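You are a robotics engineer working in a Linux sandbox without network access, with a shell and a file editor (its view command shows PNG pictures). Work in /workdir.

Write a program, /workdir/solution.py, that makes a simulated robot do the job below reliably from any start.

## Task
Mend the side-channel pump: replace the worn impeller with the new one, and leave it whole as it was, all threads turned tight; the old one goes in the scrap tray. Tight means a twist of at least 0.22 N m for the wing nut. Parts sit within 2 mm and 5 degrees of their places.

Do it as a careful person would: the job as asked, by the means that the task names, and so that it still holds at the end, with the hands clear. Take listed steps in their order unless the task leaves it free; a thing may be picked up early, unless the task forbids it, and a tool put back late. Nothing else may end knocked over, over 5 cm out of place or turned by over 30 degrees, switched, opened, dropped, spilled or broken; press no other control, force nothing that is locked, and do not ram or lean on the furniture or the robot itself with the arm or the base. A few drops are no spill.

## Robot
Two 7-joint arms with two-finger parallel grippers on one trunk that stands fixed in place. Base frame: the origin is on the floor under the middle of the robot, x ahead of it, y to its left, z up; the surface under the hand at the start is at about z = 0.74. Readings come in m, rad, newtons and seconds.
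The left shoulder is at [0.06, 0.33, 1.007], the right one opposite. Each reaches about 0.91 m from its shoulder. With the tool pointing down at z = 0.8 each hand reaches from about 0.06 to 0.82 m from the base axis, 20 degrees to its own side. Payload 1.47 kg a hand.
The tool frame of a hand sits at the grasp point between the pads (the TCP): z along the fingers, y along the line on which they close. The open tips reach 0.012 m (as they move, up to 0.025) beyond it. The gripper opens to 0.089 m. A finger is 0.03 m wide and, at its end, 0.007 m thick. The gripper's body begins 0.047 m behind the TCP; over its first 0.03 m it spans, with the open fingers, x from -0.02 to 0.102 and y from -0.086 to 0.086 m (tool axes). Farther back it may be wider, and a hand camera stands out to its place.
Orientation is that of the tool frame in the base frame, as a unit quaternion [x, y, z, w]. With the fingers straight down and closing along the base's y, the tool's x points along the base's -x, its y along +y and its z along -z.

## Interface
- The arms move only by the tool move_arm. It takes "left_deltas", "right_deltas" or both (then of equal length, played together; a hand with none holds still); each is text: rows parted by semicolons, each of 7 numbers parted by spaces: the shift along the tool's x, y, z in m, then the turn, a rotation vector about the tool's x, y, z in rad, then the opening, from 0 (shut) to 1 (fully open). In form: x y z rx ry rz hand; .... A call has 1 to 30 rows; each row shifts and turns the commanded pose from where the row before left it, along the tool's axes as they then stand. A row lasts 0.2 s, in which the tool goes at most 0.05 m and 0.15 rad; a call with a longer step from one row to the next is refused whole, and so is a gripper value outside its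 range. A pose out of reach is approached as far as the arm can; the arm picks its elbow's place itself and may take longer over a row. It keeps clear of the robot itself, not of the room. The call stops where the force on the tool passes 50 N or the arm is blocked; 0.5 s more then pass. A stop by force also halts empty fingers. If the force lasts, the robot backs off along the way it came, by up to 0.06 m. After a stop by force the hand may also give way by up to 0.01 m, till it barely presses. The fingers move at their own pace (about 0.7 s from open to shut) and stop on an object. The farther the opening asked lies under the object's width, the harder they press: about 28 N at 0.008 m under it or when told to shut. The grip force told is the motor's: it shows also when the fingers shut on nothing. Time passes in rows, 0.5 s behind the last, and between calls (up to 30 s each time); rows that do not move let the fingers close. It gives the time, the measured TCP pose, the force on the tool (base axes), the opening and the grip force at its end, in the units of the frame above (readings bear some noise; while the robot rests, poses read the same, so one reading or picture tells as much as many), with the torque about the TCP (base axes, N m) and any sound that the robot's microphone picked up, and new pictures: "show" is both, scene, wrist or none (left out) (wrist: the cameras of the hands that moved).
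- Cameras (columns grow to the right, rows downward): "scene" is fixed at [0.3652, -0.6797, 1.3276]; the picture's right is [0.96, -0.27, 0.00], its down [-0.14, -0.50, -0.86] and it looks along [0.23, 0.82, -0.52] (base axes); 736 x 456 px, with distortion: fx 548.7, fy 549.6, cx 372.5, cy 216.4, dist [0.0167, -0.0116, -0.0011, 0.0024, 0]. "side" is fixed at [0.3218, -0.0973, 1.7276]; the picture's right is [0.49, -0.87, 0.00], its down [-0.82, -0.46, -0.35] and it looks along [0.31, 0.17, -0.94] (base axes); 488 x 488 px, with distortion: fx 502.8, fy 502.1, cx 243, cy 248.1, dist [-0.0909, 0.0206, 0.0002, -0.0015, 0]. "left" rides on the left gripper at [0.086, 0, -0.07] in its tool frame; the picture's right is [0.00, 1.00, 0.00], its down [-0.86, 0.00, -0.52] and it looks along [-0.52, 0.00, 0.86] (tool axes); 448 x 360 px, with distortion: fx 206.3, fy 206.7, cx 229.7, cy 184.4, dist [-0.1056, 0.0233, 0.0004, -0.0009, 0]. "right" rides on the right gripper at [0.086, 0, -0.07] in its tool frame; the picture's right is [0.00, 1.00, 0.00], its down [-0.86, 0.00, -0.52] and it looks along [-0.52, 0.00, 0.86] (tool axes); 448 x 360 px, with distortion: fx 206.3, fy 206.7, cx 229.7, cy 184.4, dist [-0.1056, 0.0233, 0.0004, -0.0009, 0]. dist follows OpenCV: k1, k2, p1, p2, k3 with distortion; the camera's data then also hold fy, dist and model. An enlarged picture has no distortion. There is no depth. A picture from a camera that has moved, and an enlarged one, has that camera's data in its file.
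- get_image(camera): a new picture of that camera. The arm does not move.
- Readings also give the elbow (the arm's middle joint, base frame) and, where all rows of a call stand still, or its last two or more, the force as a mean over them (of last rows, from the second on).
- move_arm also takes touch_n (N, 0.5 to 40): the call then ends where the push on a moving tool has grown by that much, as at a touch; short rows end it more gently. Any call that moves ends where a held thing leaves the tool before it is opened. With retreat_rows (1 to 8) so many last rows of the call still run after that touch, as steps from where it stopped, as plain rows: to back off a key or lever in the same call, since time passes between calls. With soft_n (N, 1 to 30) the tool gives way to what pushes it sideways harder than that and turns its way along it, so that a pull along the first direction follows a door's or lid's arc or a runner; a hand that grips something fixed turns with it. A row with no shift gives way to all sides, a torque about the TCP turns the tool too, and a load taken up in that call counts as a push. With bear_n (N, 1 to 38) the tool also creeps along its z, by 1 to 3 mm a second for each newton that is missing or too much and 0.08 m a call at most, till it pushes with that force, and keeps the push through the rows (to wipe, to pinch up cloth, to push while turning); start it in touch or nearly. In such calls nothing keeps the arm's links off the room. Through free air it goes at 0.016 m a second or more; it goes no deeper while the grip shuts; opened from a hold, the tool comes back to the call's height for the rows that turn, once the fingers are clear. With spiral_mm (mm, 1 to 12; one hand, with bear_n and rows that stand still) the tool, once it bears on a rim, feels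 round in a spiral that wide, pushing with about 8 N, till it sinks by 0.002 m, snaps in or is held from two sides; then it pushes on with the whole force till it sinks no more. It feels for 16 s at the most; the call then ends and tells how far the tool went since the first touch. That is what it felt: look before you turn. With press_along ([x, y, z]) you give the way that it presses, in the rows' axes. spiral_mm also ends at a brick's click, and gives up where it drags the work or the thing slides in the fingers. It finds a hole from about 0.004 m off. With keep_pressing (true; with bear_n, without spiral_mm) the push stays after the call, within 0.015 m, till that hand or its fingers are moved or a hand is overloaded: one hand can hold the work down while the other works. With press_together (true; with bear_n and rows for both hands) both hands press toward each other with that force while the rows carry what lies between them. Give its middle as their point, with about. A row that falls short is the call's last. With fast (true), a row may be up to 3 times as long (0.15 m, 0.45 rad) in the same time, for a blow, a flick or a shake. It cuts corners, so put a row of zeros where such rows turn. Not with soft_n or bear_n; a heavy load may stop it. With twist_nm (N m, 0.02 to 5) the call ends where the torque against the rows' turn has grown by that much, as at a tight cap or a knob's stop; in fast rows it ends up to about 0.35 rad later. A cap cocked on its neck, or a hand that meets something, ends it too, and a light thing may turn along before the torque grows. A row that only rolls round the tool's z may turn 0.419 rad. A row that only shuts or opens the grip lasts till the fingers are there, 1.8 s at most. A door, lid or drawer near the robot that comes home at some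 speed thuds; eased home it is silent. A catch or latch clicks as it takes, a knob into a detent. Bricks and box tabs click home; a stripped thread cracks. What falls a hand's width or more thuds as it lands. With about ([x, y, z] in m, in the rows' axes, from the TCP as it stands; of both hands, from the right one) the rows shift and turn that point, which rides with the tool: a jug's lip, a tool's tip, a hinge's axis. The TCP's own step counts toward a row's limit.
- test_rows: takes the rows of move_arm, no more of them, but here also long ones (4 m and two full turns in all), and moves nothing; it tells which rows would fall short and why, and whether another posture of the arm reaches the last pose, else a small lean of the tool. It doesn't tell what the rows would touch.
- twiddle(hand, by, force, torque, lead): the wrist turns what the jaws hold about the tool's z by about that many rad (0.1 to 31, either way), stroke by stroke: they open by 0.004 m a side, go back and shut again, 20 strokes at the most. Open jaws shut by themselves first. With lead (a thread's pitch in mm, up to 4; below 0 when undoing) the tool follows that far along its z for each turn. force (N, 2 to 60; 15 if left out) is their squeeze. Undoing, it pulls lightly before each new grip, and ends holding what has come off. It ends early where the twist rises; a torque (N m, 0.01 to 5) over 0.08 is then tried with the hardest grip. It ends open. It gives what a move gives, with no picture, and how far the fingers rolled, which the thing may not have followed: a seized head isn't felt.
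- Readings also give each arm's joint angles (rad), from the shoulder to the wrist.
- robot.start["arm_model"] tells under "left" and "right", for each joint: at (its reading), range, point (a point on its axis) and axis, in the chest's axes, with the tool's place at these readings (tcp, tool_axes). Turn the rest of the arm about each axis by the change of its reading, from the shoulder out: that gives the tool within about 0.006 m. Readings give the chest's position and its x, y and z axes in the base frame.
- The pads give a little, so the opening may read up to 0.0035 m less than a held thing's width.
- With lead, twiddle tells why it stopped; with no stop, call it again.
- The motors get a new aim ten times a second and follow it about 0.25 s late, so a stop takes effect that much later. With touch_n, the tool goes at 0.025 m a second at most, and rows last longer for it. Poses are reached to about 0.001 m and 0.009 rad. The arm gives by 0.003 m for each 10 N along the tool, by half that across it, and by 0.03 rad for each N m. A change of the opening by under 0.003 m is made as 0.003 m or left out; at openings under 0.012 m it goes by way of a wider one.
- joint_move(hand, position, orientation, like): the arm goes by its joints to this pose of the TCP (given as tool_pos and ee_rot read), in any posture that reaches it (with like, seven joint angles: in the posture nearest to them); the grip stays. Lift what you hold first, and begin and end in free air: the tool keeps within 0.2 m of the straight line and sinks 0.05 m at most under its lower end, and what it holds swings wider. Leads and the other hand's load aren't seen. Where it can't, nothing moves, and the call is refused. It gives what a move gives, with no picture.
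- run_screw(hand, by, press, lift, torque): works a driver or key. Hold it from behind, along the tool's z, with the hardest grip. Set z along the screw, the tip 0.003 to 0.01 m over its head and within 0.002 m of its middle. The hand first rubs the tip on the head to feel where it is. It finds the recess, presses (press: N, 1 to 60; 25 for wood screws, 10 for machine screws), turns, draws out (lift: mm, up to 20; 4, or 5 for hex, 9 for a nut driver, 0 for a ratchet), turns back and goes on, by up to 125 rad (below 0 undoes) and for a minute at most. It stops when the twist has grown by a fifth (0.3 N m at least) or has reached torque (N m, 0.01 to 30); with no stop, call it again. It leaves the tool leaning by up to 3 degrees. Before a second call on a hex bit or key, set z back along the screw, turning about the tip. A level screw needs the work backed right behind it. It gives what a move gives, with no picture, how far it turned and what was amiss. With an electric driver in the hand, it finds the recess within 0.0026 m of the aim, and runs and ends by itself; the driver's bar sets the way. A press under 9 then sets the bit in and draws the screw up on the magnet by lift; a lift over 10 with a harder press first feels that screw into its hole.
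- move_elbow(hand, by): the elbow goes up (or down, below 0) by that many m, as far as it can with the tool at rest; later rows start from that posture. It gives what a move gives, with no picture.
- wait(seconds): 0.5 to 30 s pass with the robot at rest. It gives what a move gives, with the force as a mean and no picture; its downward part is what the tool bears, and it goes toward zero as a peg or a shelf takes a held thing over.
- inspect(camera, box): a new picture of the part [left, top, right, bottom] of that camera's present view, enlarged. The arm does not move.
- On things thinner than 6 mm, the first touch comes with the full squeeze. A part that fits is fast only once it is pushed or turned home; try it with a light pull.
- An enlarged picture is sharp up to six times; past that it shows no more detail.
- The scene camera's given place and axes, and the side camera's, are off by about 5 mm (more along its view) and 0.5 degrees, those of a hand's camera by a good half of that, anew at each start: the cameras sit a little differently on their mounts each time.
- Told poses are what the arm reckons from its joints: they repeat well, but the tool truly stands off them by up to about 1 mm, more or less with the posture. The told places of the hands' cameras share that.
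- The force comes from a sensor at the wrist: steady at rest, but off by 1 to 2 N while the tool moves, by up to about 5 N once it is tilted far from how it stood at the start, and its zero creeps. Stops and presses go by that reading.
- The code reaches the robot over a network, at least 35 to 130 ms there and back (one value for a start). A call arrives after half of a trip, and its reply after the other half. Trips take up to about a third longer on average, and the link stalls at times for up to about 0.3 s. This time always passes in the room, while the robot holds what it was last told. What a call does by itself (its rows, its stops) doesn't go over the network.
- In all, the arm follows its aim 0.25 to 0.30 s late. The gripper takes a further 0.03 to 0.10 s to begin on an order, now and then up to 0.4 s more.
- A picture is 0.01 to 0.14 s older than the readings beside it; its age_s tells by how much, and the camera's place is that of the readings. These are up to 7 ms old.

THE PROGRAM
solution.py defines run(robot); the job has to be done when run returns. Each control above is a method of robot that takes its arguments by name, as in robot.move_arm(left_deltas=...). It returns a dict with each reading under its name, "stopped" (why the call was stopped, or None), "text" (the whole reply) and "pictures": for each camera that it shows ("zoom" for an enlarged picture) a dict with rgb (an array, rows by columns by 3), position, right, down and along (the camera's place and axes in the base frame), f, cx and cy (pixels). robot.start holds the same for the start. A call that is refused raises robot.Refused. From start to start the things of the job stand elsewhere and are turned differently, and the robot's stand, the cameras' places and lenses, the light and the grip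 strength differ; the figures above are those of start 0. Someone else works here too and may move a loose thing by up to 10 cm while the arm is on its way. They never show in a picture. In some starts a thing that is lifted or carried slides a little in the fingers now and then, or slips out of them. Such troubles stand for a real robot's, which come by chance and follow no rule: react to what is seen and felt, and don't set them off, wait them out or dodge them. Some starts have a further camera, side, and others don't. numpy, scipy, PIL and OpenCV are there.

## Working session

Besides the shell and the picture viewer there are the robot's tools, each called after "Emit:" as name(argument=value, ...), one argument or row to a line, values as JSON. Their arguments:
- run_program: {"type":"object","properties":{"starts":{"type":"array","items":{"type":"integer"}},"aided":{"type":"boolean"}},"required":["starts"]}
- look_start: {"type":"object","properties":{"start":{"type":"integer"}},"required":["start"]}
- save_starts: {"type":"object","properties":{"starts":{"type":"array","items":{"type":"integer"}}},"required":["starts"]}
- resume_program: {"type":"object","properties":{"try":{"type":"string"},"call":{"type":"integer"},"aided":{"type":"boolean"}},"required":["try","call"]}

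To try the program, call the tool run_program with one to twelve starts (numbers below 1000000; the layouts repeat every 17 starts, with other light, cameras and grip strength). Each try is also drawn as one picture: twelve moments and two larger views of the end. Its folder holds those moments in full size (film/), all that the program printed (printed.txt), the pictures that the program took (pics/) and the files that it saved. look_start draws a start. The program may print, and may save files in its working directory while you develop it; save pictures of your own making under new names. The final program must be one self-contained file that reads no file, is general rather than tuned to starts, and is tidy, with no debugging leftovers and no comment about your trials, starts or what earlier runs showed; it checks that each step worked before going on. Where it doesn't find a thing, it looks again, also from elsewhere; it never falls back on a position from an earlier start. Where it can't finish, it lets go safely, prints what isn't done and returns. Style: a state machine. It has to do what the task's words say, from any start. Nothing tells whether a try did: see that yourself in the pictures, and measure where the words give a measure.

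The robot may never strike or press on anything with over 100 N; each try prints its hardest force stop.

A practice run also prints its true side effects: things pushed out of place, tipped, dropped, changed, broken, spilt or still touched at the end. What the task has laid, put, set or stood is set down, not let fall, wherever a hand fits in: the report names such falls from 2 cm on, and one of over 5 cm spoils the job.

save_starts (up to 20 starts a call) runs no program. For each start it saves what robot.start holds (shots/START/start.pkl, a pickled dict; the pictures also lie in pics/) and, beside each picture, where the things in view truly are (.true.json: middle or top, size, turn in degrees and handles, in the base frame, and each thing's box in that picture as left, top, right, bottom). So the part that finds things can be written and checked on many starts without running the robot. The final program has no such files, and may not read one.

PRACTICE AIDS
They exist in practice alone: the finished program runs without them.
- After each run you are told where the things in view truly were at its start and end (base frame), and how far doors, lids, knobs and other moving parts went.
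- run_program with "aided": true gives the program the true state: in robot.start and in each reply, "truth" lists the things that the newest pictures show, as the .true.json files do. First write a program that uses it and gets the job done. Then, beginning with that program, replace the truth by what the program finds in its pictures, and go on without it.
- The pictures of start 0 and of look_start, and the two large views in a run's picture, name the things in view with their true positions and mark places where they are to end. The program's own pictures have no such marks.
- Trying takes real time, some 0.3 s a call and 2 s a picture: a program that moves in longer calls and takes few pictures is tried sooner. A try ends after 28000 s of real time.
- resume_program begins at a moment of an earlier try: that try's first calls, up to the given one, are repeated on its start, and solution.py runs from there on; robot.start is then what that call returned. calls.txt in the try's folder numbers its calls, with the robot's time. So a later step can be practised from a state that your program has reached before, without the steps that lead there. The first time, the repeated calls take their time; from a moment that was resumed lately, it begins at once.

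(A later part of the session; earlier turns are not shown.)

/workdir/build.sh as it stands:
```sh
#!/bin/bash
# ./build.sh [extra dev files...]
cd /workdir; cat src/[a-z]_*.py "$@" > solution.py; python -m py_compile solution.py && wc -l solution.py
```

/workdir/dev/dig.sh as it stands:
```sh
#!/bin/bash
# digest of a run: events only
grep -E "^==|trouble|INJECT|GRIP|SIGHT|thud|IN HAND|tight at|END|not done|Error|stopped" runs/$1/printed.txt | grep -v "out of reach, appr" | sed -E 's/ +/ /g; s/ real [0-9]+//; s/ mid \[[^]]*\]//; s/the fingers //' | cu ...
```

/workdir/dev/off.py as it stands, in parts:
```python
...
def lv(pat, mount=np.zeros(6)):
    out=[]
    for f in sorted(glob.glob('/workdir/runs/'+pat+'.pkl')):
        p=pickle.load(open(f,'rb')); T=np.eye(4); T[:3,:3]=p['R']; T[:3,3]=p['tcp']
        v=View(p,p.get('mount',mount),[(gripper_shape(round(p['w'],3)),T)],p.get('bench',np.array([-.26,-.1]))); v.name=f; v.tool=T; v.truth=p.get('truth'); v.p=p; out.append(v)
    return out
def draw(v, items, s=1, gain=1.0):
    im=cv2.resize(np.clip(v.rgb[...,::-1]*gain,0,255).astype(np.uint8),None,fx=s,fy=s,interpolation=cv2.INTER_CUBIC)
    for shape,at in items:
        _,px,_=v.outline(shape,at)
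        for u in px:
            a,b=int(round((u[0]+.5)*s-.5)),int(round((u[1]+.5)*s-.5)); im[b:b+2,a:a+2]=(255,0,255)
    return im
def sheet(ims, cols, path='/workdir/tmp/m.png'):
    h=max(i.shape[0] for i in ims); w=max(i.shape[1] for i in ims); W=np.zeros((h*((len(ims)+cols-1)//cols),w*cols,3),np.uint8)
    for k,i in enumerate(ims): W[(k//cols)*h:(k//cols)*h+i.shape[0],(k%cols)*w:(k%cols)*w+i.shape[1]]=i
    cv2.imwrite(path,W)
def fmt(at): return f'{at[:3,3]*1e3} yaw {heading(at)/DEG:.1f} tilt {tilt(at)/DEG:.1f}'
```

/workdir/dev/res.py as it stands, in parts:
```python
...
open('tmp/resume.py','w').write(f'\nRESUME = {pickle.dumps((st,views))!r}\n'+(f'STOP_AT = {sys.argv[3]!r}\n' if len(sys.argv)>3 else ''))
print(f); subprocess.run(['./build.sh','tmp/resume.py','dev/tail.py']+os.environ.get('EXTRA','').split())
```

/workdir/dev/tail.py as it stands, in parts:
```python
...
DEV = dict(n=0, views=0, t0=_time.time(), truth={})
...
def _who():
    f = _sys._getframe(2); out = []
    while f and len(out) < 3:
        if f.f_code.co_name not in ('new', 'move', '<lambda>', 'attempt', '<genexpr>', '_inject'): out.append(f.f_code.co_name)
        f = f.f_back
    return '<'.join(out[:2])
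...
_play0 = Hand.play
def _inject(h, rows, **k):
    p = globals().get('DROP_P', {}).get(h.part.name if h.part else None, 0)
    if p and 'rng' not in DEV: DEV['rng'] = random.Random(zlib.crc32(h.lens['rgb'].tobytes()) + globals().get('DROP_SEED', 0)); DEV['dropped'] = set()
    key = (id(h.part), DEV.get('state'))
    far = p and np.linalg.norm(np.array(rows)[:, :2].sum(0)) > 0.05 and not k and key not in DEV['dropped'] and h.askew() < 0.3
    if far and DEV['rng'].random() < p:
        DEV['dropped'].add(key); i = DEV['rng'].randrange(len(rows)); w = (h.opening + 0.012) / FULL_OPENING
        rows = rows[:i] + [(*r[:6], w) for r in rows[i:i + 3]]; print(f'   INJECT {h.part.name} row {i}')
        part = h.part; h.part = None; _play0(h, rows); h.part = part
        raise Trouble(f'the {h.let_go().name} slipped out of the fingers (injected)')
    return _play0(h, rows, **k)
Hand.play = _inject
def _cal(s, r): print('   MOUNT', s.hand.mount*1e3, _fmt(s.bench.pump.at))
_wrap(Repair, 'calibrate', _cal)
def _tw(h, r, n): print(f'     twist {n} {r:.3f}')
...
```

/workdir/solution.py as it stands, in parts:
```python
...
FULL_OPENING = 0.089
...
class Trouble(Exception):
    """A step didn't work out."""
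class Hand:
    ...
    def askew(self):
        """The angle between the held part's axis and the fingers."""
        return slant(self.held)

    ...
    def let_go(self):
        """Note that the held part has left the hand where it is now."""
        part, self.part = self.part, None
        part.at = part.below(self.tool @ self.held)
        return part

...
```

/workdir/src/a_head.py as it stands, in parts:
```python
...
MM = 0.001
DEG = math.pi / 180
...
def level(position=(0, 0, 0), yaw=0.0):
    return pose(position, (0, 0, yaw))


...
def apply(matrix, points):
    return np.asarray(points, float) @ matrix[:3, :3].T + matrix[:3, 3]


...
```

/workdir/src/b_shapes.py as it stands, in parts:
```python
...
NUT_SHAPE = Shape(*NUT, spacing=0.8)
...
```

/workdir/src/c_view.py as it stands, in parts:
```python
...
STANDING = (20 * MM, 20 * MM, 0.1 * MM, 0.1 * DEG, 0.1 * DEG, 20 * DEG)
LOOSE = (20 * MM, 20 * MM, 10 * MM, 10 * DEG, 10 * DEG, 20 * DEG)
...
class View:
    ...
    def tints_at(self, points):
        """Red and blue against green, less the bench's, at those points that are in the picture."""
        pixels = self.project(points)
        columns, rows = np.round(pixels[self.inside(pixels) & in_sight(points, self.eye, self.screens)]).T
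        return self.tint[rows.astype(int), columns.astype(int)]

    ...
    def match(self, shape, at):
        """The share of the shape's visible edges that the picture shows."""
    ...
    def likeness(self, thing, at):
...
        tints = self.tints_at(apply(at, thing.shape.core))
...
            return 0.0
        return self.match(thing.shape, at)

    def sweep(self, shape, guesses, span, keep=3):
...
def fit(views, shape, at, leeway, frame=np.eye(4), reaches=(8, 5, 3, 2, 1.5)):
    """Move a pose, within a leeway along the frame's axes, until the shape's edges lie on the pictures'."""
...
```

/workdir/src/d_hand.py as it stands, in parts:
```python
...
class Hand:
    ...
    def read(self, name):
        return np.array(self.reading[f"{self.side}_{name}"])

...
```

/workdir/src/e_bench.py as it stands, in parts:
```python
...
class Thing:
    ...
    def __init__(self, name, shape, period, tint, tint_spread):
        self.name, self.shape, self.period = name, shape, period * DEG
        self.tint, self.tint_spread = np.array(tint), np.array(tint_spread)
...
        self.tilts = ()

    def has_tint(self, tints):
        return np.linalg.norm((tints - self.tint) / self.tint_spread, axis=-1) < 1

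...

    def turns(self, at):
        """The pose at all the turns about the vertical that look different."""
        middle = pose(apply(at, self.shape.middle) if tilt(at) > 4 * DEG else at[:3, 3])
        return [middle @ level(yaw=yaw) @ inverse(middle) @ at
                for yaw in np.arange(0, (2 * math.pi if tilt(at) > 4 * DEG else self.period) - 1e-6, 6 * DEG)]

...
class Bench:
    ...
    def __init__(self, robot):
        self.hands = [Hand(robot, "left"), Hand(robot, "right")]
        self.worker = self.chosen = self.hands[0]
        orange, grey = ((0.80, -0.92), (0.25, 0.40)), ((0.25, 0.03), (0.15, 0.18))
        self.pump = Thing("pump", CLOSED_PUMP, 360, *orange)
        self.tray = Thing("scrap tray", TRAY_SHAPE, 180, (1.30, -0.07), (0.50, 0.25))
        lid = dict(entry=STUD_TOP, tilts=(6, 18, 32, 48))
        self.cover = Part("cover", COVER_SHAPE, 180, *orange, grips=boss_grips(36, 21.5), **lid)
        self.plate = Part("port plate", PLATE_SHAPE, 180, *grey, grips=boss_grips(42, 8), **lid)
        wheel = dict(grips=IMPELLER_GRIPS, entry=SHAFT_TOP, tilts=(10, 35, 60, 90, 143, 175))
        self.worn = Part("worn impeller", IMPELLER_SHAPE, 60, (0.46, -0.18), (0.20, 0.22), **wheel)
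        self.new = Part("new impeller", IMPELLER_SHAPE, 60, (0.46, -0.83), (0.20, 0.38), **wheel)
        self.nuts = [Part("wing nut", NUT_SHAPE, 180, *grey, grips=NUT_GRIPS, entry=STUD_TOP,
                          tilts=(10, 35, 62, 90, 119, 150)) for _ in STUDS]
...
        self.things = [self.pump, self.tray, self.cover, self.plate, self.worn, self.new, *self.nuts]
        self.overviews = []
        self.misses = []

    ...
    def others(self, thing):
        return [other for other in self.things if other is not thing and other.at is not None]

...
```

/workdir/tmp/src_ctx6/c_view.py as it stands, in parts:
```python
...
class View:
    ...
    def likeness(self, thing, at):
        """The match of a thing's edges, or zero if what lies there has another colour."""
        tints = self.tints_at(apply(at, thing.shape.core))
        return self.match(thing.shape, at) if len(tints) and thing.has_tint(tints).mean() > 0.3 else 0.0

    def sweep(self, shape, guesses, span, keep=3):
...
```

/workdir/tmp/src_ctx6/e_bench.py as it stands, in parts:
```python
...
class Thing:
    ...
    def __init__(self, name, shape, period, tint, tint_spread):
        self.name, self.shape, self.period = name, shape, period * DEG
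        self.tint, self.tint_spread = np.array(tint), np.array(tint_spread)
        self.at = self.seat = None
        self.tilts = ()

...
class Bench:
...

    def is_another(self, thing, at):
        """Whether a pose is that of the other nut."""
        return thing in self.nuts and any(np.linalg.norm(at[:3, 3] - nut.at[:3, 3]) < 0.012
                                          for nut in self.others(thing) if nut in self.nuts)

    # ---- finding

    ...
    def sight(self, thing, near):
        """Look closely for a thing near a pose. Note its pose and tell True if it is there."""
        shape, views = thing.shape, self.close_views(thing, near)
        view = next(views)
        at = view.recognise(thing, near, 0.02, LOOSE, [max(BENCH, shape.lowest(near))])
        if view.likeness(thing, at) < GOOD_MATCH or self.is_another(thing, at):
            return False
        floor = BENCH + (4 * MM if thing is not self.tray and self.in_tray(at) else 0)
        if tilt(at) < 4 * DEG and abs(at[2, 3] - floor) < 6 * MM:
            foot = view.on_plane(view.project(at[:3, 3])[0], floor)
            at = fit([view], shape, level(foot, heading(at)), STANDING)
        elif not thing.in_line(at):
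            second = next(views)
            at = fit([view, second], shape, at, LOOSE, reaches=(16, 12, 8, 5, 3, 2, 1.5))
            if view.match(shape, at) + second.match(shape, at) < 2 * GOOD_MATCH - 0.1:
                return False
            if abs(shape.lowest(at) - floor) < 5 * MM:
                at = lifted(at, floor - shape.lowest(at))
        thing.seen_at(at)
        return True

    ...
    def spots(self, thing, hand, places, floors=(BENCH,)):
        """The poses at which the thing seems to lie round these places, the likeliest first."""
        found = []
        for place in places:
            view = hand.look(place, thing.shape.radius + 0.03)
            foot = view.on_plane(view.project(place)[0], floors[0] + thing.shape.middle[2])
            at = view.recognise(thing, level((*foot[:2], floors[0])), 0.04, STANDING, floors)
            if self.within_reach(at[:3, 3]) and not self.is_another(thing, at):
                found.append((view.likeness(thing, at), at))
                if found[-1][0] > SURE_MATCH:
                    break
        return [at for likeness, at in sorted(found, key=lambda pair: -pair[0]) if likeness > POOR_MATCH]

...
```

```bash
cd /workdir && python - <<'E'
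def sub(path, old, new):
    s=open(path).read(); assert s.count(old)==1, (path, s.count(old), old[:60]); open(path,'w').write(s.replace(old,new))
sub('src/c_view.py','''        """The match of a thing's edges, or zero if what lies there has another colour."""
        tints = self.tints_at(apply(at, thing.shape.core))
        return self.match(thing.shape, at) if len(tints) and thing.has_tint(tints).mean() > 0.3 else 0.0
''','''        """The match of a thing's edges, or zero if what lies there has another colour or is its twin."""
        tints = self.tints_at(apply(at, thing.shape.core))
        if not len(tints) or thing.has_tint(tints).mean() < 0.3 or thing.is_twin(at):
            return 0.0
        return self.match(thing.shape, at)
''')
sub('src/e_bench.py','self.at = self.seat = None','self.at = self.seat = self.twin = None')
sub('src/e_bench.py','''    def turns(self, at):''','''    def is_twin(self, at):
        return self.twin is not None and np.linalg.norm(at[:3, 3] - self.twin.at[:3, 3]) < 0.012

    def turns(self, at):''')
sub('src/e_bench.py','''
    def is_another(self, thing, at):
        """Whether a pose is that of the other nut."""
        return thing in self.nuts and any(np.linalg.norm(at[:3, 3] - nut.at[:3, 3]) < 0.012
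                                          for nut in self.others(thing) if nut in self.nuts)
''','')
sub('src/e_bench.py',' or self.is_another(thing, at):',':')
sub('src/e_bench.py',' and not self.is_another(thing, at):',':')
sub('src/e_bench.py','''        self.things = [''','''        self.nuts[0].twin, self.nuts[1].twin = self.nuts[::-1]
        self.things = [''')
E
python tmp/t2.py 2>&1 | grep "^111" | cut -c1-170
```

```text
111 56 cover old ['True', '[522.6'] new True [0.57 0.76] [517.  138.5 775.6] 24.7 low 740.0 [([0.516, 0.137, 0.775], -97.0, 25)]
111 62 wing nut old ['nut', 'False'] new False [0.48 0.33]   [([0.504, 0.041, 0.75], -118.0, 0), ([0.518, 0.043, 0.749], -142.0, 87)]
111 81 wing nut old ['nut', 'True'] new True [0.71 0.58] [517.8  42.7 749.2] 86.6 low 740.0 [([0.504, 0.041, 0.75], -118.0, 0), ([0.518, 0.043, 0.749], -142.0, 87)]
```

```bash
cd /workdir && python - <<'E'
s=open('dev/tail.py').read()
a=s.index('def _inject'); b=s.index('Hand.play = _inject')
s=s[:a]+'''def _inject(h, rows, **k):
    p = globals().get('DROP_P', {}).get(h.part.name if h.part else None, 0)
    if p and 'rng' not in DEV: DEV['rng'] = random.Random(zlib.crc32(h.lens['rgb'].tobytes()) + globals().get('DROP_SEED', 0)); DEV['dropped'] = []
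    key = (id(h.part), DEV.get('state'))
    if p and 'twist_nm' not in k and 'bear_n' not in k and DEV['dropped'].count(key) < globals().get('DROP_MOST', 1) and h.askew() < 0.3:
        for i, r in enumerate(rows):
            length = np.linalg.norm(r[:3])
            if length > 0.0045 and DEV['rng'].random() < p * min(1, length / 0.015):
                DEV['dropped'].append(key); w = (h.opening + 0.012) / FULL_OPENING
                rows = rows[:i] + [(*r[:6], w) for r in rows[i:i + 2]]; print(f'   INJECT {h.part.name} row {i} {_who()}')
                part = h.part; h.part = None; _play0(h, rows, **k); h.part = part
                raise Trouble(f'the {h.let_go().name} slipped out of the fingers (injected)')
    return _play0(h, rows, **k)
'''+s[b:]
open('dev/tail.py','w').write(s)
E
cat > tmp/cfg.py <<'E'

DROP_P = {'wing nut': 0.09, 'cover': 0.05, 'port plate': 0.05, 'worn impeller': 0.04, 'new impeller': 0.06}
DROP_MOST = 1
E
./build.sh tmp/cfg.py dev/tail.py && python -m pyflakes solution.py 2>/dev/null | head
```

```text
1749 solution.py
```

Emit:
run_program(
  starts=[106,111,113,117],
  aided=true,
)

```text
start 106: the program ran to its end; ended at 1311 s after 713 calls; force stops 0; side effects: none; picture: runs/020_start106/film.png
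truly, at the start (base frame, m): new impeller middle [0.639, 0.12, 0.754], turned -59.0 degrees; port plate middle [0.72, 0.25, 0.793], turned -90.0 degrees; pump cover middle [0.72, 0.25, 0.808], turned -90.0 degrees; wing nut middle [0.72, 0.312, 0.818], turned -90.0 degrees; wing nut middle [0.72, 0.188, 0.818], turned -90.0 degrees; worn impeller middle [0.72, 0.25, 0.784], turned -90.0 degrees; scrap tray top [0.74, -0.1, 0.744], turned 90.0 degrees; scrap tray middle [0.74, -0.1, 0.757], turned -90.0 degrees
truly, at the end (base frame, m): new impeller middle [0.72, 0.25, 0.784], turned -33.0 degrees; port plate middle [0.72, 0.25, 0.793], turned -90.0 degrees; pump cover middle [0.72, 0.25, 0.808], turned -90.0 degrees; wing nut middle [0.72, 0.312, 0.818], turned -1.0 degrees; wing nut middle [0.72, 0.188, 0.818], turned 163.0 degrees; worn impeller middle [0.74, -0.102, 0.758], turned -136.0 degrees; scrap tray top [0.74, -0.1, 0.744], turned 90.0 degrees
00.2 l0.5 F[ 2.6 -0.9  0.4] Tz-0.01 w3.9 e8 j[ 0.1  0.8 -0.1] 
    #688 1279.2 l turn_tight<tighten_nut n1 p[719.7 312.3 847.6] u197.1 l0.6 F[ 3.9 -1.2  0.3] Tz0.01 w3.9 e7 j[ 0.1  0.8 -0.1] 
    #689 1280.6 l turn_tight<tighten_nut n4 p[720.  312.1 847.4] u165.6 l0.4 F[ 2.7 -1.3  0.4] Tz0.02 w3.9 e5 j[0.  0.8 0. ] 
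    #690 1282.0 l turn_tight<tighten_nut n4 p[719.9 311.9 847.3] u134.5 l0.5 F[ 2.7 -1.9  0.3] Tz0.02 w3.9 e16 j[-0.1  0.8  0.1] 
    #691 1283.4 l turn_tight<tighten_nut n4 p[719.7 311.8 847.2] u103.3 l0.5 F[ 3.1 -2.   0.4] Tz0.02 w3.9 e26 j[-0.1  0.8  0.2] 
    #692 1284.8 l turn_tight<tighten_nut n4 p[719.5 311.8 847.1] u71.8 l0.5 F[ 4.2 -1.8  0.4] Tz0.02 w3.9 e37 j[-0.2  0.8  0.3] 
    #693 1286.2 l turn_tight<tighten_nut n4 p[719.5 311.9 847. ] u40.7 l0.1 F[ 1.7 -2.8  0.2] Tz0.08 w3.9 e47 j[-0.2  0.8  0.4] 
    #694 1287.4 l set_jaws<turn_tight n1 p[719.2 313.6 847.5] u40.7 l0.3 F[0.23 0.   0.28] Tz-0.01 w47.1 e46 j[-0.3  0.8  0.4] 
    #695 1289.9 l reach_for<turn_tight n9 p[718.8 313.7 848. ] u220.9 l0.3 F[-0.5  0.4  0.2] Tz-0.02 w47.1 e15 j[ 0.1  0.8 -0.1] 
    #696 1291.3 l turn_tight<tighten_nut n2 p[719.5 311.7 846.1] u220.5 l0.3 F[ 1.3 -1.4  0.3] Tz-0.01 w3.9 e14 j[ 0.1  0.8 -0.1] 
    #697 1292.1 l turn_tight<tighten_nut n1 p[719.4 311.8 846.1] u217.5 l0.4 F[ 2.  -0.9  0.4] Tz0.12 w3.9 e13 j[ 0.1  0.8 -0.1] 
    #698 1293.3 l turn_tight<tighten_nut n3 p[719.4 312.  846.1] u195.5 l0.3 F[ 0.4 -1.7  0.7] Tz0.48 w4.4 e5 j[ 0.1  0.8 -0.1] 
     twist 4 0.212
    #703 1298.8 l turn_tight<tighten_nut n2 p[719.2 312.  846.1] u180.3 l0.0 F[ 1.1 -2.3  0.6] Tz0.68 w4.8 e1 j[ 0.   0.8 -0. ] 
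     twist 4 0.552
    #708 1304.7 l set_jaws<turn_tight n1 p[719.7 312.  846. ] u180.0 l0.3 F[-0.07  0.19  0.51] Tz-0.02 w47.1 e1 j[ 0.   0.8 -0. ] 
    #709 1305.5 l travel<hover n1 p[718.5 313.9 875.6] u179.0 l0.2 F[ 0.   0.6 -0.1] Tz-0.02 w47.1 e1 j[ 0.   0.7 -0. ] 
    #710 1307.4 l travel<hover n7 p[719.4 312.9 877. ] u34.8 l0.3 F[0.1 1.  0.4] Tz-0.01 w88.8 e44 j[-0.2  0.8  0.4] 
    #711 1308.2 l travel<hover n1 p[718.7 313.8 877.2] u35.3 l0.4 F[0.2 0.4 0.4] Tz-0.01 w88.8 e44 j[-0.2  0.8  0.4] 
   view 107 #712 left see_on_stud<tighten_nut j[-0.25  0.79  0.43  1.23 -0.33  1.19 -2.36]
     match v107 NUT_SHAPE [718.9 313.2 808. ] y176.6 t0.0 = 0.48
a wing nut is tight at 0.57 N m
done: tighten the wing nuts
    #713 1311.2 l travel<rest n6 p[581.1 480.1 969.4] u35.0 l0.4 F[-0.2  0.6  0.5] Tz-0.01 w88.8 e24 j[-0.6  0.3  0.4] 
END 713 1311.2 real 1855

start 111: the program ran to its end; ended at 916 s after 462 calls; force stops 0; side effects: none; picture: runs/020_start111/film.png
truly, at the start (base frame, m): new impeller middle [0.691, -0.038, 0.754], turned 90.0 degrees; port plate middle [0.62, 0.1, 0.793], turned -90.0 degrees; pump cover middle [0.62, 0.1, 0.808], turned -90.0 degrees; wing nut middle [0.62, 0.162, 0.818], turned -90.0 degrees; wing nut middle [0.62, 0.038, 0.818], turned -90.0 degrees; worn impeller middle [0.62, 0.1, 0.784], turned -90.0 degrees; scrap tray top [0.64, -0.25, 0.744], turned 90.0 degrees; scrap tray middle [0.64, -0.25, 0.757], turned -90.0 degrees
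truly, at the end (base frame, m): new impeller middle [0.62, 0.1, 0.784], turned 151.0 degrees; port plate middle [0.621, 0.1, 0.793], turned -90.0 degrees; pump cover middle [0.621, 0.1, 0.808], turned -90.0 degrees; wing nut middle [0.62, 0.162, 0.818], turned -27.0 degrees; wing nut middle [0.62, 0.038, 0.818], turned -39.0 degrees; worn impeller middle [0.641, -0.249, 0.758], turned -151.0 degrees; scrap tray top [0.64, -0.25, 0.744], turned 90.0 degrees; scrap tray middle [0.64, -0.25, 0.757], turned -90.0 degrees; carton of drain cocks middle [0.975, -0.52, 0.77], turned -95.0 degrees
ght<tighten_nut n2 p[619.  161.8 845.1] u199.4 l0.4 F[-0.8 -2.4  0.2] Tz-0.04 w3.9 e11 j[ 0.4  0.5 -0.1] 
    #437 880.8 l turn_tight<tighten_nut n1 p[619.1 161.9 845.1] u196.4 l0.5 F[-3.2 -1.5  1.2] Tz0.04 w3.9 e10 j[ 0.4  0.5 -0.1] 
    #438 882.3 l turn_tight<tighten_nut n4 p[619.2 162.2 845. ] u165.2 l0.1 F[-0.4 -0.5  0.1] Tz0.01 w3.9 e0 j[ 0.3  0.5 -0. ] 
    #439 883.8 l turn_tight<tighten_nut n4 p[619.7 162.5 844.7] u131.4 l0.0 F[ 0.1 -0.1 -0.2] Tz0.01 w3.9 e12 j[0.2 0.5 0.1] 
    #440 886.0 l turn_tight<tighten_nut n4 p[620.1 162.5 844.6] u98.4 l0.2 F[ 4.1 -0.9 -2.3] Tz-0.01 w3.9 e23 j[0.1 0.5 0.2] 
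    #441 887.6 l turn_tight<tighten_nut n4 p[620.2 162.3 844.5] u63.8 l0.3 F[ 3.9 -1.5 -2.4] Tz0.03 w3.9 e36 j[0.  0.5 0.3] 
    #442 889.2 l turn_tight<tighten_nut n4 p[620.5 161.9 844.4] u32.1 l0.3 F[ 5.2 -2.1 -3.3] Tz0.13 w3.9 e47 j[-0.1  0.6  0.4] 
    #443 891.7 l set_jaws<turn_tight n1 p[621.1 161.9 843.7] u32.1 l0.3 F[ 0.04 -0.13 -0.24] Tz0.0 w46.8 e47 j[-0.1  0.6  0.4] 
    #444 894.2 l reach_for<turn_tight n9 p[619.1 163.1 845.5] u211.9 l0.4 F[ 0.  -0.4  0. ] Tz0.0 w46.8 e12 j[ 0.4  0.5 -0.1] 
    #445 895.7 l turn_tight<tighten_nut n2 p[619.6 161.8 845.5] u212.0 l0.3 F[-0.1 -0.6  1.5] Tz0.06 w3.9 e13 j[ 0.4  0.5 -0.1] 
    #446 896.6 l turn_tight<tighten_nut n1 p[619.6 161.8 845.5] u209.0 l0.4 F[ 0.7 -0.5  0.4] Tz0.11 w3.9 e12 j[ 0.4  0.5 -0.1] 
    #447 897.9 l turn_tight<tighten_nut n3 p[619.5 161.9 845.4] u184.3 l0.4 F[ 2.2 -1.1  0. ] Tz0.44 w4.5 e3 j[ 0.3  0.5 -0. ] 
     twist 4 0.237
    #452 903.6 l turn_tight<tighten_nut n2 p[619.6 161.9 845.4] u170.0 l0.2 F[ 0.3 -1.2 -0.4] Tz0.69 w4.8 e2 j[0.3 0.5 0. ] 
     twist 4 0.505
    #457 909.5 l set_jaws<turn_tight n1 p[619.4 162.4 845.5] u168.8 l0.3 F[ 0.12 -0.28 -0.26] Tz0.0 w46.8 e2 j[0.3 0.5 0. ] 
    #458 910.6 l travel<hover n1 p[620.3 162.3 877.5] u168.8 l0.3 F[-0.1 -0.2 -0.1] Tz0.0 w46.8 e2 j[0.3 0.5 0. ] 
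    #459 912.4 l travel<hover n6 p[620.1 161.  877.3] u34.5 l0.4 F[0. 0. 0.] Tz-0.01 w88.8 e38 j[-0.   0.5  0.4] 
    #460 913.3 l travel<hover n1 p[619.  163.8 876.7] u35.3 l0.2 F[ 0.  -0.4  0.1] Tz0.01 w88.8 e39 j[-0.   0.5  0.4] 
   view 74 #461 left see_on_stud<tighten_nut j[-0.03  0.5   0.38  1.68 -0.21  1.01 -2.39]
     match v74 NUT_SHAPE [619.5 162.5 807.3] y-27.0 t0.0 = 0.77
a wing nut is tight at 0.51 N m
done: tighten the wing nuts
    #462 916.0 l travel<rest n8 p[580.4 478.9 970.2] u35.1 l0.2 F[ 0.4 -1.1 -0.1] Tz0.01 w88.8 e9 j[-0.4  0.2  0.2] 
END 462 916.0 real 1361

start 113: the program ran to its end; ended at 1131 s after 533 calls; force stops 0; side effects: none; picture: runs/020_start113/film.png
truly, at the start (base frame, m): new impeller middle [0.619, 0.237, 0.754], turned -33.0 degrees; port plate middle [0.67, 0.1, 0.793], turned -90.0 degrees; pump cover middle [0.67, 0.1, 0.808], turned -90.0 degrees; wing nut middle [0.67, 0.162, 0.818], turned -90.0 degrees; wing nut middle [0.67, 0.038, 0.818], turned -90.0 degrees; worn impeller middle [0.67, 0.1, 0.784], turned -90.0 degrees; scrap tray top [0.69, -0.25, 0.744], turned 90.0 degrees; scrap tray middle [0.69, -0.25, 0.757], turned -90.0 degrees
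truly, at the end (base frame, m): new impeller middle [0.67, 0.1, 0.784], turned 150.0 degrees; port plate middle [0.671, 0.1, 0.793], turned -90.0 degrees; pump cover middle [0.67, 0.101, 0.808], turned -90.0 degrees; wing nut middle [0.67, 0.162, 0.818], turned 155.0 degrees; wing nut middle [0.67, 0.038, 0.818], turned -39.0 degrees; worn impeller middle [0.691, -0.251, 0.758], turned -135.0 degrees; scrap tray top [0.69, -0.25, 0.744], turned 90.0 degrees; scrap tray middle [0.69, -0.25, 0.757], turned -90.0 degrees
199.6 l0.2 F[ 0.1 -0.5 -0.2] Tz-0.02 w4.0 e51 j[ 0.6  0.7 -0.4] 
    #508 1098.7 l turn_tight<tighten_nut n1 p[669.4 162.2 847.4] u196.7 l0.2 F[ 0.4 -0.7 -0.1] Tz0.01 w4.0 e49 j[ 0.6  0.7 -0.4] 
    #509 1100.1 l turn_tight<tighten_nut n4 p[669.5 162.5 847.3] u164.8 l0.0 F[ 1.  -0.4  0. ] Tz-0.02 w4.0 e36 j[ 0.5  0.7 -0.3] 
    #510 1101.5 l turn_tight<tighten_nut n4 p[669.6 162.6 847.2] u130.1 l0.2 F[ 0.6 -0.1 -0.2] Tz-0.02 w4.0 e22 j[ 0.4  0.7 -0.2] 
    #511 1103.6 l turn_tight<tighten_nut n4 p[669.8 162.6 847. ] u96.1 l0.1 F[ 1.8 -1.  -2. ] Tz-0.05 w4.0 e11 j[ 0.3  0.7 -0.1] 
    #512 1105.0 l turn_tight<tighten_nut n4 p[670.3 162.3 846.9] u61.8 l0.2 F[ 1.  -0.9 -3.4] Tz-0.02 w4.0 e2 j[0.3 0.7 0. ] 
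    #513 1106.3 l turn_tight<tighten_nut n4 p[670.4 162.1 846.9] u27.2 l0.1 F[ 0.4 -1.  -3.8] Tz0.11 w4.0 e17 j[0.2 0.7 0.1] 
    #514 1108.2 l set_jaws<turn_tight n1 p[669.7 162.  847.8] u27.3 l0.4 F[ 0.31 -0.5  -0.86] Tz-0.01 w46.5 e16 j[0.2 0.7 0.1] 
    #515 1110.6 l reach_for<turn_tight n9 p[669.8 162.6 847.3] u207.3 l0.1 F[ 0.7 -0.1 -0.2] Tz-0.01 w46.5 e53 j[ 0.6  0.7 -0.5] 
    #516 1112.0 l turn_tight<tighten_nut n2 p[669.2 162.1 847.4] u207.2 l0.2 F[ 1.9 -0.6 -0.2] Tz-0.02 w4.0 e54 j[ 0.6  0.7 -0.5] 
    #517 1112.7 l turn_tight<tighten_nut n1 p[669.2 162.1 847.4] u204.6 l0.2 F[ 0.3 -0.7  0.1] Tz0.18 w4.0 e52 j[ 0.6  0.7 -0.4] 
    #518 1113.9 l turn_tight<tighten_nut n3 p[669.1 162.4 847.4] u185.9 l0.2 F[ 2.2 -0.5 -0.3] Tz0.43 w4.3 e44 j[ 0.6  0.7 -0.4] 
     twist 4 0.207
    #523 1119.0 l turn_tight<tighten_nut n2 p[669.2 162.6 847.4] u169.7 l0.3 F[-0.3 -0.9  0.6] Tz0.69 w4.7 e37 j[ 0.5  0.7 -0.3] 
     twist 4 0.540
    #528 1124.3 l set_jaws<turn_tight n1 p[669.  162.  847.3] u168.6 l0.1 F[ 0.34 -0.54 -0.32] Tz-0.02 w46.5 e37 j[ 0.5  0.7 -0.3] 
    #529 1125.2 l travel<hover n1 p[669.3 161.8 877.5] u168.6 l0.1 F[ 0.1 -0.8 -0.5] Tz0.0 w46.5 e35 j[ 0.5  0.7 -0.3] 
    #530 1127.0 l travel<hover n6 p[669.7 162.3 877.6] u34.8 l0.1 F[ 0.7 -0.3 -0.2] Tz0.0 w88.7 e11 j[0.2 0.6 0.1] 
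    #531 1127.7 l travel<hover n1 p[668.6 161.5 875.8] u35.1 l0.3 F[ 0.3 -0.4 -0.3] Tz-0.01 w88.7 e10 j[0.2 0.6 0.1] 
   view 94 #532 left see_on_stud<tighten_nut j[ 0.2   0.64  0.1   1.41 -0.07  1.09 -2.49]
     match v94 NUT_SHAPE [669.2 162.4 808.4] y154.6 t0.0 = 0.81
a wing nut is tight at 0.55 N m
done: tighten the wing nuts
    #533 1131.1 l travel<rest n8 p[580.3 479.2 969.1] u35.2 l0.3 F[ 0.3 -0.4 -0.3] Tz-0.02 w88.7 e9 j[-0.1  0.2 -0.2] 
END 533 1131.1 real 1721

start 117: the program ran to its end; ended at 814 s after 476 calls; force stops 0; side effects: none; picture: runs/020_start117/film.png
truly, at the start (base frame, m): new impeller middle [0.71, -0.015, 0.754], turned -85.0 degrees; port plate middle [0.62, 0.15, 0.793], turned -90.0 degrees; pump cover middle [0.62, 0.15, 0.808], turned -90.0 degrees; wing nut middle [0.62, 0.212, 0.818], turned -90.0 degrees; wing nut middle [0.62, 0.088, 0.818], turned -90.0 degrees; worn impeller middle [0.62, 0.15, 0.784], turned -90.0 degrees; scrap tray top [0.64, -0.2, 0.744], turned 90.0 degrees
truly, at the end (base frame, m): new impeller middle [0.62, 0.15, 0.784], turned -90.0 degrees; port plate middle [0.62, 0.151, 0.793], turned -90.0 degrees; pump cover middle [0.62, 0.15, 0.808], turned -90.0 degrees; wing nut middle [0.62, 0.212, 0.818], turned 154.0 degrees; wing nut middle [0.62, 0.088, 0.818], turned -48.0 degrees; worn impeller middle [0.642, -0.199, 0.758], turned -145.0 degrees; scrap tray top [0.64, -0.2, 0.744], turned 90.0 degrees; scrap tray middle [0.64, -0.2, 0.757], turned -90.0 degrees; carton of drain cocks middle [0.975, -0.47, 0.77], turned -95.0 degrees
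75 -0.26  0.99 -2.35]
     match v60 NUT_SHAPE [619.2 212.7 807.3] y152.5 t0.0 = 0.37
trouble: a wing nut isn't down on the cover
== tighten call 456 t=791.6 real 1144
    #457 792.8 l travel<hover n1 p[618.9 211.7 876.6] u35.0 l0.2 F[ 0.1  0.2 -0.3] Tz0.0 w88.8 e50 j[-0.2  0.5  0.5] 
   view 61 #458 left see_on_stud<tighten_nut j[-0.22  0.48  0.5   1.73 -0.27  1.   -2.36]
     match v61 NUT_SHAPE [619.2 212.8 807.3] y153.1 t0.0 = 0.42
trouble: a wing nut isn't seen on its stud
== tighten call 458 t=792.8 real 1146
    #459 794.0 l travel<hover n1 p[619.  213.7 877.4] u34.9 l0.2 F[ 0.1  0.2 -0.2] Tz-0.01 w88.8 e50 j[-0.2  0.5  0.5] 
   view 62 #460 left see_on_stud<tighten_nut j[-0.22  0.47  0.5   1.74 -0.27  1.   -2.36]
     match v62 NUT_SHAPE [619.2 212.7 808.6] y152.3 t0.0 = 0.35
trouble: a wing nut isn't seen on its stud
== tighten call 460 t=794.0 real 1147
    #461 795.0 l travel<hover n1 p[619.9 212.8 877. ] u35.0 l0.2 F[ 0.1  0.2 -0.2] Tz0.0 w88.8 e50 j[-0.2  0.5  0.5] 
   view 63 #462 left see_on_stud<tighten_nut j[-0.22  0.48  0.5   1.73 -0.27  1.   -2.36]
     match v63 NUT_SHAPE [619.2 212.7 807.7] y153.7 t0.0 = 0.45
    #463 797.8 l reach_for<turn_tight n7 p[619.4 213.1 876.8] u165.8 l0.3 F[ 0.1  0.2 -0.4] Tz0.0 w46.8 e12 j[0.1 0.4 0.1] 
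    #464 798.9 l reach_for<turn_tight n3 p[619.5 211.6 845.7] u165.7 l0.2 F[0.2 0.1 0. ] Tz-0.01 w47.2 e13 j[0.1 0.5 0.1] 
    #465 800.3 l turn_tight<tighten_nut n2 p[617.8 212.2 844. ] u166.9 l0.4 F[-1.9 -2.   0. ] Tz0.63 w4.8 e13 j[0.1 0.5 0.1] 
    #466 801.1 l turn_tight<tighten_nut n1 p[617.9 212.1 844.1] u163.9 l0.2 F[-2.1 -2.  -0.2] Tz0.79 w6.0 e14 j[0.1 0.5 0.1] 
     twist 4 0.727
    #471 806.5 l set_jaws<turn_tight n1 p[618.5 213.4 845.5] u162.4 l0.3 F[-0.13 -0.25 -0.49] Tz0.0 w47.2 e15 j[0.1 0.5 0.1] 
    #472 807.4 l travel<hover n1 p[619.2 213.6 876.6] u162.4 l0.2 F[0.1 0.4 0. ] Tz0.0 w47.2 e14 j[0.1 0.4 0.1] 
    #473 810.0 l travel<hover n6 p[619.  212.5 877.1] u35.2 l0.2 F[ 0.   0.3 -0.2] Tz-0.01 w88.4 e50 j[-0.2  0.5  0.5] 
    #474 810.8 l travel<hover n1 p[619.  212.5 877.1] u35.2 l0.2 F[ 0.1  0.3 -0.2] Tz-0.01 w88.4 e50 j[-0.2  0.5  0.5] 
   view 64 #475 left see_on_stud<tighten_nut j[-0.22  0.47  0.5   1.74 -0.26  1.   -2.36]
     match v64 NUT_SHAPE [619.2 212.7 807.1] y151.6 t0.0 = 0.46
a wing nut is tight at 0.74 N m
done: tighten the wing nuts
    #476 813.8 l travel<rest n7 p[582.1 479.8 969.7] u34.6 l0.3 F[ 0.2  0.2 -0.1] Tz0.0 w88.4 e18 j[-0.6  0.3  0.3] 
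END 476 813.8 real 1174
```

```bash
cd /workdir; for s in 106 113; do echo "#### $s"; dev/dig.sh 020_start$s 130 | grep -vE "SIGHT.*t0\.[0-9] |det 0.0|^== (surv|calib)|IN HAND True|thud" | sed -E 's/\[\(.*//; s/ call//'; done
```

```text
#### 106
== undo_nuts 28 t=28.0
 INJECT wing nut row 1 travel<set_down
trouble: the wing nut slipped out of (injected)
== undo_nuts 62 t=112.3
trouble: a wing nut doesn't turn freely
== undo_nuts 70 t=125.0
== undo_nuts 87 t=155.5
 INJECT wing nut row 0 travel<set_down
trouble: the wing nut slipped out of (injected)
== undo_nuts 122 t=240.6
 SIGHT wing nut False 
 SIGHT wing nut True [718.6 402.5 751.9] y68.9 t119.0 low 740.0 
 GRIP wing nut left w39 pitch 119 det 5.8 play 10 slant 0 wind 153 lean 0 gap 7.0
== lift_cover 145 t=287.3
 INJECT cover row 2 set_down<park
trouble: the cover slipped out of (injected)
== lift_cover 157 t=307.1
== lift_plate 160 t=309.0
 INJECT port plate row 2 set_down<park
trouble: the port plate slipped out of (injected)
== lift_plate 170 t=326.0
== scrap_worn 173 t=328.4
 INJECT worn impeller row 0 travel<set_down
trouble: the worn impeller slipped out of (injected)
== scrap_worn 181 t=341.4
== fit_new 210 t=390.4
== fit_plate 232 t=422.1
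 INJECT port plate row 5 travel<insert
trouble: the port plate slipped out of (injected)
== fit_plate 240 t=438.9
 SIGHT port plate False 
 SIGHT port plate False 
 SIGHT port plate True [720.3 315.5 782.6] y7.3 t19.5 low 757.9 
== fit_cover 274 t=512.6
== run_nuts_on 289 t=534.8
== run_nuts_on 323 t=620.0
 SIGHT wing nut True [569.3 338.8 752.9] y10.8 t121.0 low 740.0 
 GRIP wing nut left w39 pitch 119 det 5.8 play 20 slant 3 wind 105 lean 0 gap 20.0
 SIGHT wing nut True [566. 257. 748.4] y-97.6 t89.5 low 740.0 
 GRIP wing nut left w31 pitch 89 det 11.1 play 20 slant 0 wind 40 lean 0 gap 20.0
 SIGHT wing nut True [577.2 214.4 748.7] y-4.2 t91.9 low 740.0 
 GRIP wing nut left w21 pitch -146 det 10.4 play 20 slant 0 wind 88 lean 0 gap 20.0
 SIGHT wing nut True [574.4 271.3 748.8] y5.6 t92.2 low 740.0 
 GRIP wing nut left w33 pitch -93 det 10.9 play 20 slant 0 wind 320 lean 0 gap 20.0
 SIGHT wing nut True [589.7 218. 748.5] y121.4 t90.3 low 740.0 
 GRIP wing nut left w21 pitch 142 det 10.1 play 20 slant 0 wind 41 lean 0 gap 20.0
 SIGHT wing nut True [595.3 269.2 748.4] y168.4 t89.2 low 740.0 
trouble: the wing nut can't be got squarely into the left hand
== run_nuts_on 405 t=770.8
 SIGHT wing nut True [595.2 269.2 748.4] y171.1 t89.7 low 740.0 
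 GRIP wing nut left w33 pitch 90 det 10.9 play 20 slant 0 wind 322 lean 0 gap 17.4
 SIGHT wing nut True [580.5 218.8 748.4] y-67.1 t86.3 low 740.0 
 GRIP wing nut left w38 pitch -86 det 10.8 play 20 slant 0 wind 328 lean 0 gap 8.3
 SIGHT wing nut True [580.6 201.8 748.4] y58.5 t88.3 low 740.0 
 GRIP wing nut left w33 pitch -88 det 10.9 play 20 slant 0 wind 43 lean 0 gap 20.0
trouble: didn't close on the wing nut
== run_nuts_on 449 t=849.7
 SIGHT wing nut True [583.6 204.6 748.7] y135.2 t91.7 low 740.0 
 GRIP wing nut left w32 pitch -93 det 10.7 play 20 slant 0 wind 88 lean 0 gap 20.0
 SIGHT wing nut True [591.8 201.1 748.7] y-42.0 t91.6 low 740.0 
 GRIP wing nut left w33 pitch 92 det 10.8 play 20 slant 0 wind 284 lean 0 gap 20.0
 SIGHT wing nut True [580.2 218.9 748.4] y115.6 t86.2 low 740.0 
 GRIP wing nut left w31 pitch 84 det 10.9 play 20 slant 0 wind 88 lean 0 gap 20.0
 SIGHT wing nut True [577.4 218.7 748.4] y116.4 t86.2 low 740.0 
 GRIP wing nut left w38 pitch -86 det 10.7 play 20 slant 0 wind 328 lean 0 gap 9.5
 SIGHT wing nut True [581.5 202. 748.4] y-118.2 t88.4 low 740.0 
 GRIP wing nut left w33 pitch -88 det 10.9 play 20 slant 0 wind 43 lean 0 gap 20.0
 SIGHT wing nut True [591. 215.7 748.7] y-45.6 t91.8 low 740.0 
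trouble: the wing nut can't be got squarely into the left hand
== run_nuts_on 529 t=990.8
 SIGHT wing nut True [590.9 216.2 748.4] y-56.0 t89.9 low 740.0 
 GRIP wing nut left w14 pitch 58 det 10.4 play 20 slant 30 wind 42 lean 0 gap 20.0
 SIGHT wing nut True [585.6 250.2 751.9] y-103.0 t119.1 low 740.0 
 GRIP wing nut left w39 pitch -119 det 8.2 play 20 slant 0 wind 175 lean 0 gap 17.5
 SIGHT wing nut True [582.9 201.5 752.1] y-12.5 t119.5 low 740.0 
 GRIP wing nut left w39 pitch 119 det 5.8 play 20 slant 1 wind 269 lean 0 gap 19.1
 SIGHT wing nut False 
 SIGHT wing nut True [571.7 277.2 751.7] y179.3 t116.0 low 740.0 
 GRIP wing nut left w39 pitch 107 det 5.4 play 20 slant 9 wind 100 lean 0 gap 13.0
 INJECT wing nut row 0 travel<start_thread
trouble: the wing nut slipped out of (injected)
== run_nuts_on 608 t=1135.0
 SIGHT wing nut False 
== tighten 651 t=1230.1
a wing nut is tight at 0.64 N m
== tighten 682 t=1271.3
a wing nut is tight at 0.57 N m
END 713 1311.2
#### 113
== undo_nuts 28 t=27.8
 INJECT wing nut row 1 travel<set_down
trouble: the wing nut slipped out of (injected)
== undo_nuts 63 t=113.5
 SIGHT wing nut False 
 SIGHT wing nut True [568.5 76.6 752.1] y142.8 t119.5 low 740.0 
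 GRIP wing nut left w33 pitch -125 det 12.2 play 20 slant 0 wind 41 lean 0 gap 15.5
== undo_nuts 84 t=154.1
== lift_cover 122 t=244.5
 INJECT cover row 2 travel<set_down
trouble: the cover slipped out of (injected)
== lift_cover 132 t=259.6
 SIGHT cover True [586.1 101.5 763.4] y-7.1 t33.0 low 740.0 
== lift_plate 147 t=288.2
 INJECT port plate row 4 set_down<park
trouble: the port plate slipped out of (injected)
== lift_plate 161 t=316.7
== scrap_worn 164 t=318.8
 INJECT worn impeller row 8 set_down<park
trouble: the worn impeller slipped out of (injected)
== scrap_worn 175 t=337.1
== fit_new 193 t=366.5
 INJECT new impeller row 4 travel<insert
trouble: the new impeller slipped out of (injected)
== fit_new 204 t=388.0
 SIGHT new impeller False 
 SIGHT new impeller True [393.7 408.8 769.3] y137.9 t144.7 low 740.0 
 GRIP new impeller left w62 pitch 125 det 6.0 play 20 slant 28 wind 254 lean 0 gap 20.0
== fit_plate 272 t=661.2
== fit_cover 290 t=686.0
 INJECT cover row 3 travel<insert
trouble: the cover slipped out of (injected)
== fit_cover 297 t=699.6
== run_nuts_on 312 t=721.9
 SIGHT wing nut True [544.8 143.8 751.9] y27.1 t119.2 low 740.0 
 GRIP wing nut left w39 pitch 119 det 5.8 play 20 slant 0 wind 317 lean 0 gap 16.6
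trouble: the wing nut slipped out of the fingers
== run_nuts_on 324 t=745.6
 SIGHT wing nut False 
 INJECT wing nut row 6 travel<start_thread
trouble: the wing nut slipped out of (injected)
== run_nuts_on 340 t=775.0
 SIGHT wing nut False 
 SIGHT wing nut True [577. 172.4 751.9] y-102.2 t119.3 low 740.0 
 GRIP wing nut left w39 pitch 120 det 11.8 play 10 slant 0 wind 197 lean 0 gap 5.7
== run_nuts_on 403 t=917.0
 INJECT wing nut row 2 travel<start_thread
trouble: the wing nut slipped out of (injected)
== run_nuts_on 412 t=932.3
 SIGHT wing nut False 
 SIGHT wing nut True [542.6 49.4 751.9] y54.7 t119.2 low 740.0 
 GRIP wing nut left w39 pitch 119 det 5.8 play 20 slant 0 wind 175 lean 0 gap 7.2
 ! 427 move_arm ['stopped in row 4 (left hand): the held thing left the tool']
trouble: the wing nut slipped out of the fingers
== run_nuts_on 428 t=958.8
 SIGHT wing nut False 
== tighten 470 t=1050.9
a wing nut is tight at 0.58 N m
== tighten 502 t=1090.7
a wing nut is tight at 0.55 N m
END 533 1131.1
```

```bash
cd /workdir && grep -h -A1 "see_on_stud" runs/0{16,19,20}_*/printed.txt | grep match | awk '{print $NF}' | sort -n | awk '{printf "%s ",$1}'; cat > tmp/t3.py <<'E'
exec(open('/workdir/dev/off.py').read())
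ims=[]
for a,p,y in (('020_start117/v060',(619.2,212.7,807.3),152.5),('020_start117/v062',(619.2,212.7,808.6),152.3),('020_start106/v107',(718.9,313.2,808),176.6)):
    v=lv(a)[0]; at=level(np.array(p)*MM,y*DEG); ims.append(draw(v,[(NUT_SHAPE,at)],gain=1.2))
    f=fit([v],NUT_SHAPE,at,STANDING); g=fit([v],NUT_SHAPE,at,LOOSE); print(a,v.match(NUT_SHAPE,at),fmt(f),v.match(NUT_SHAPE,f),fmt(g),v.match(NUT_SHAPE,g))
sheet(ims,3)
E
echo; python tmp/t3.py
```

```text
0.09 0.10 0.12 0.12 0.15 0.15 0.28 0.35 0.37 0.42 0.44 0.44 0.45 0.45 0.45 0.46 0.46 0.46 0.47 0.48 0.48 0.54 0.56 0.63 0.72 0.74 0.76 0.76 0.76 0.76 0.77 0.77 0.77 0.77 0.78 0.78 0.78 0.78 0.78 0.78 0.79 0.79 0.79 0.79 0.79 0.79 0.79 0.79 0.80 0.80 0.80 0.80 0.81 0.81 0.81 0.81 0.81 0.81 0.81 0.81 0.81 0.81 0.82 0.82 0.82 0.82 0.82 0.83 0.83 0.83 0.83 0.84 
020_start117/v060 0.37871757097721453 [619.2  211.77 807.35] yaw 156.4 tilt 0.0 0.7510561443795382 [618.25 211.39 808.84] yaw 156.6 tilt 0.1 0.7973055911116317
020_start117/v062 0.36017774106405737 [619.28 211.68 808.65] yaw 156.5 tilt 0.0 0.7812886328274281 [618.77 211.49 809.48] yaw 156.6 tilt 0.1 0.7973982556374554
020_start106/v107 0.47474825762217543 [719.16 312.68 808.  ] yaw 178.7 tilt 0.0 0.8242145663094916 [719.31 312.73 807.84] yaw 178.6 tilt 0.3 0.8241204481808075
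```

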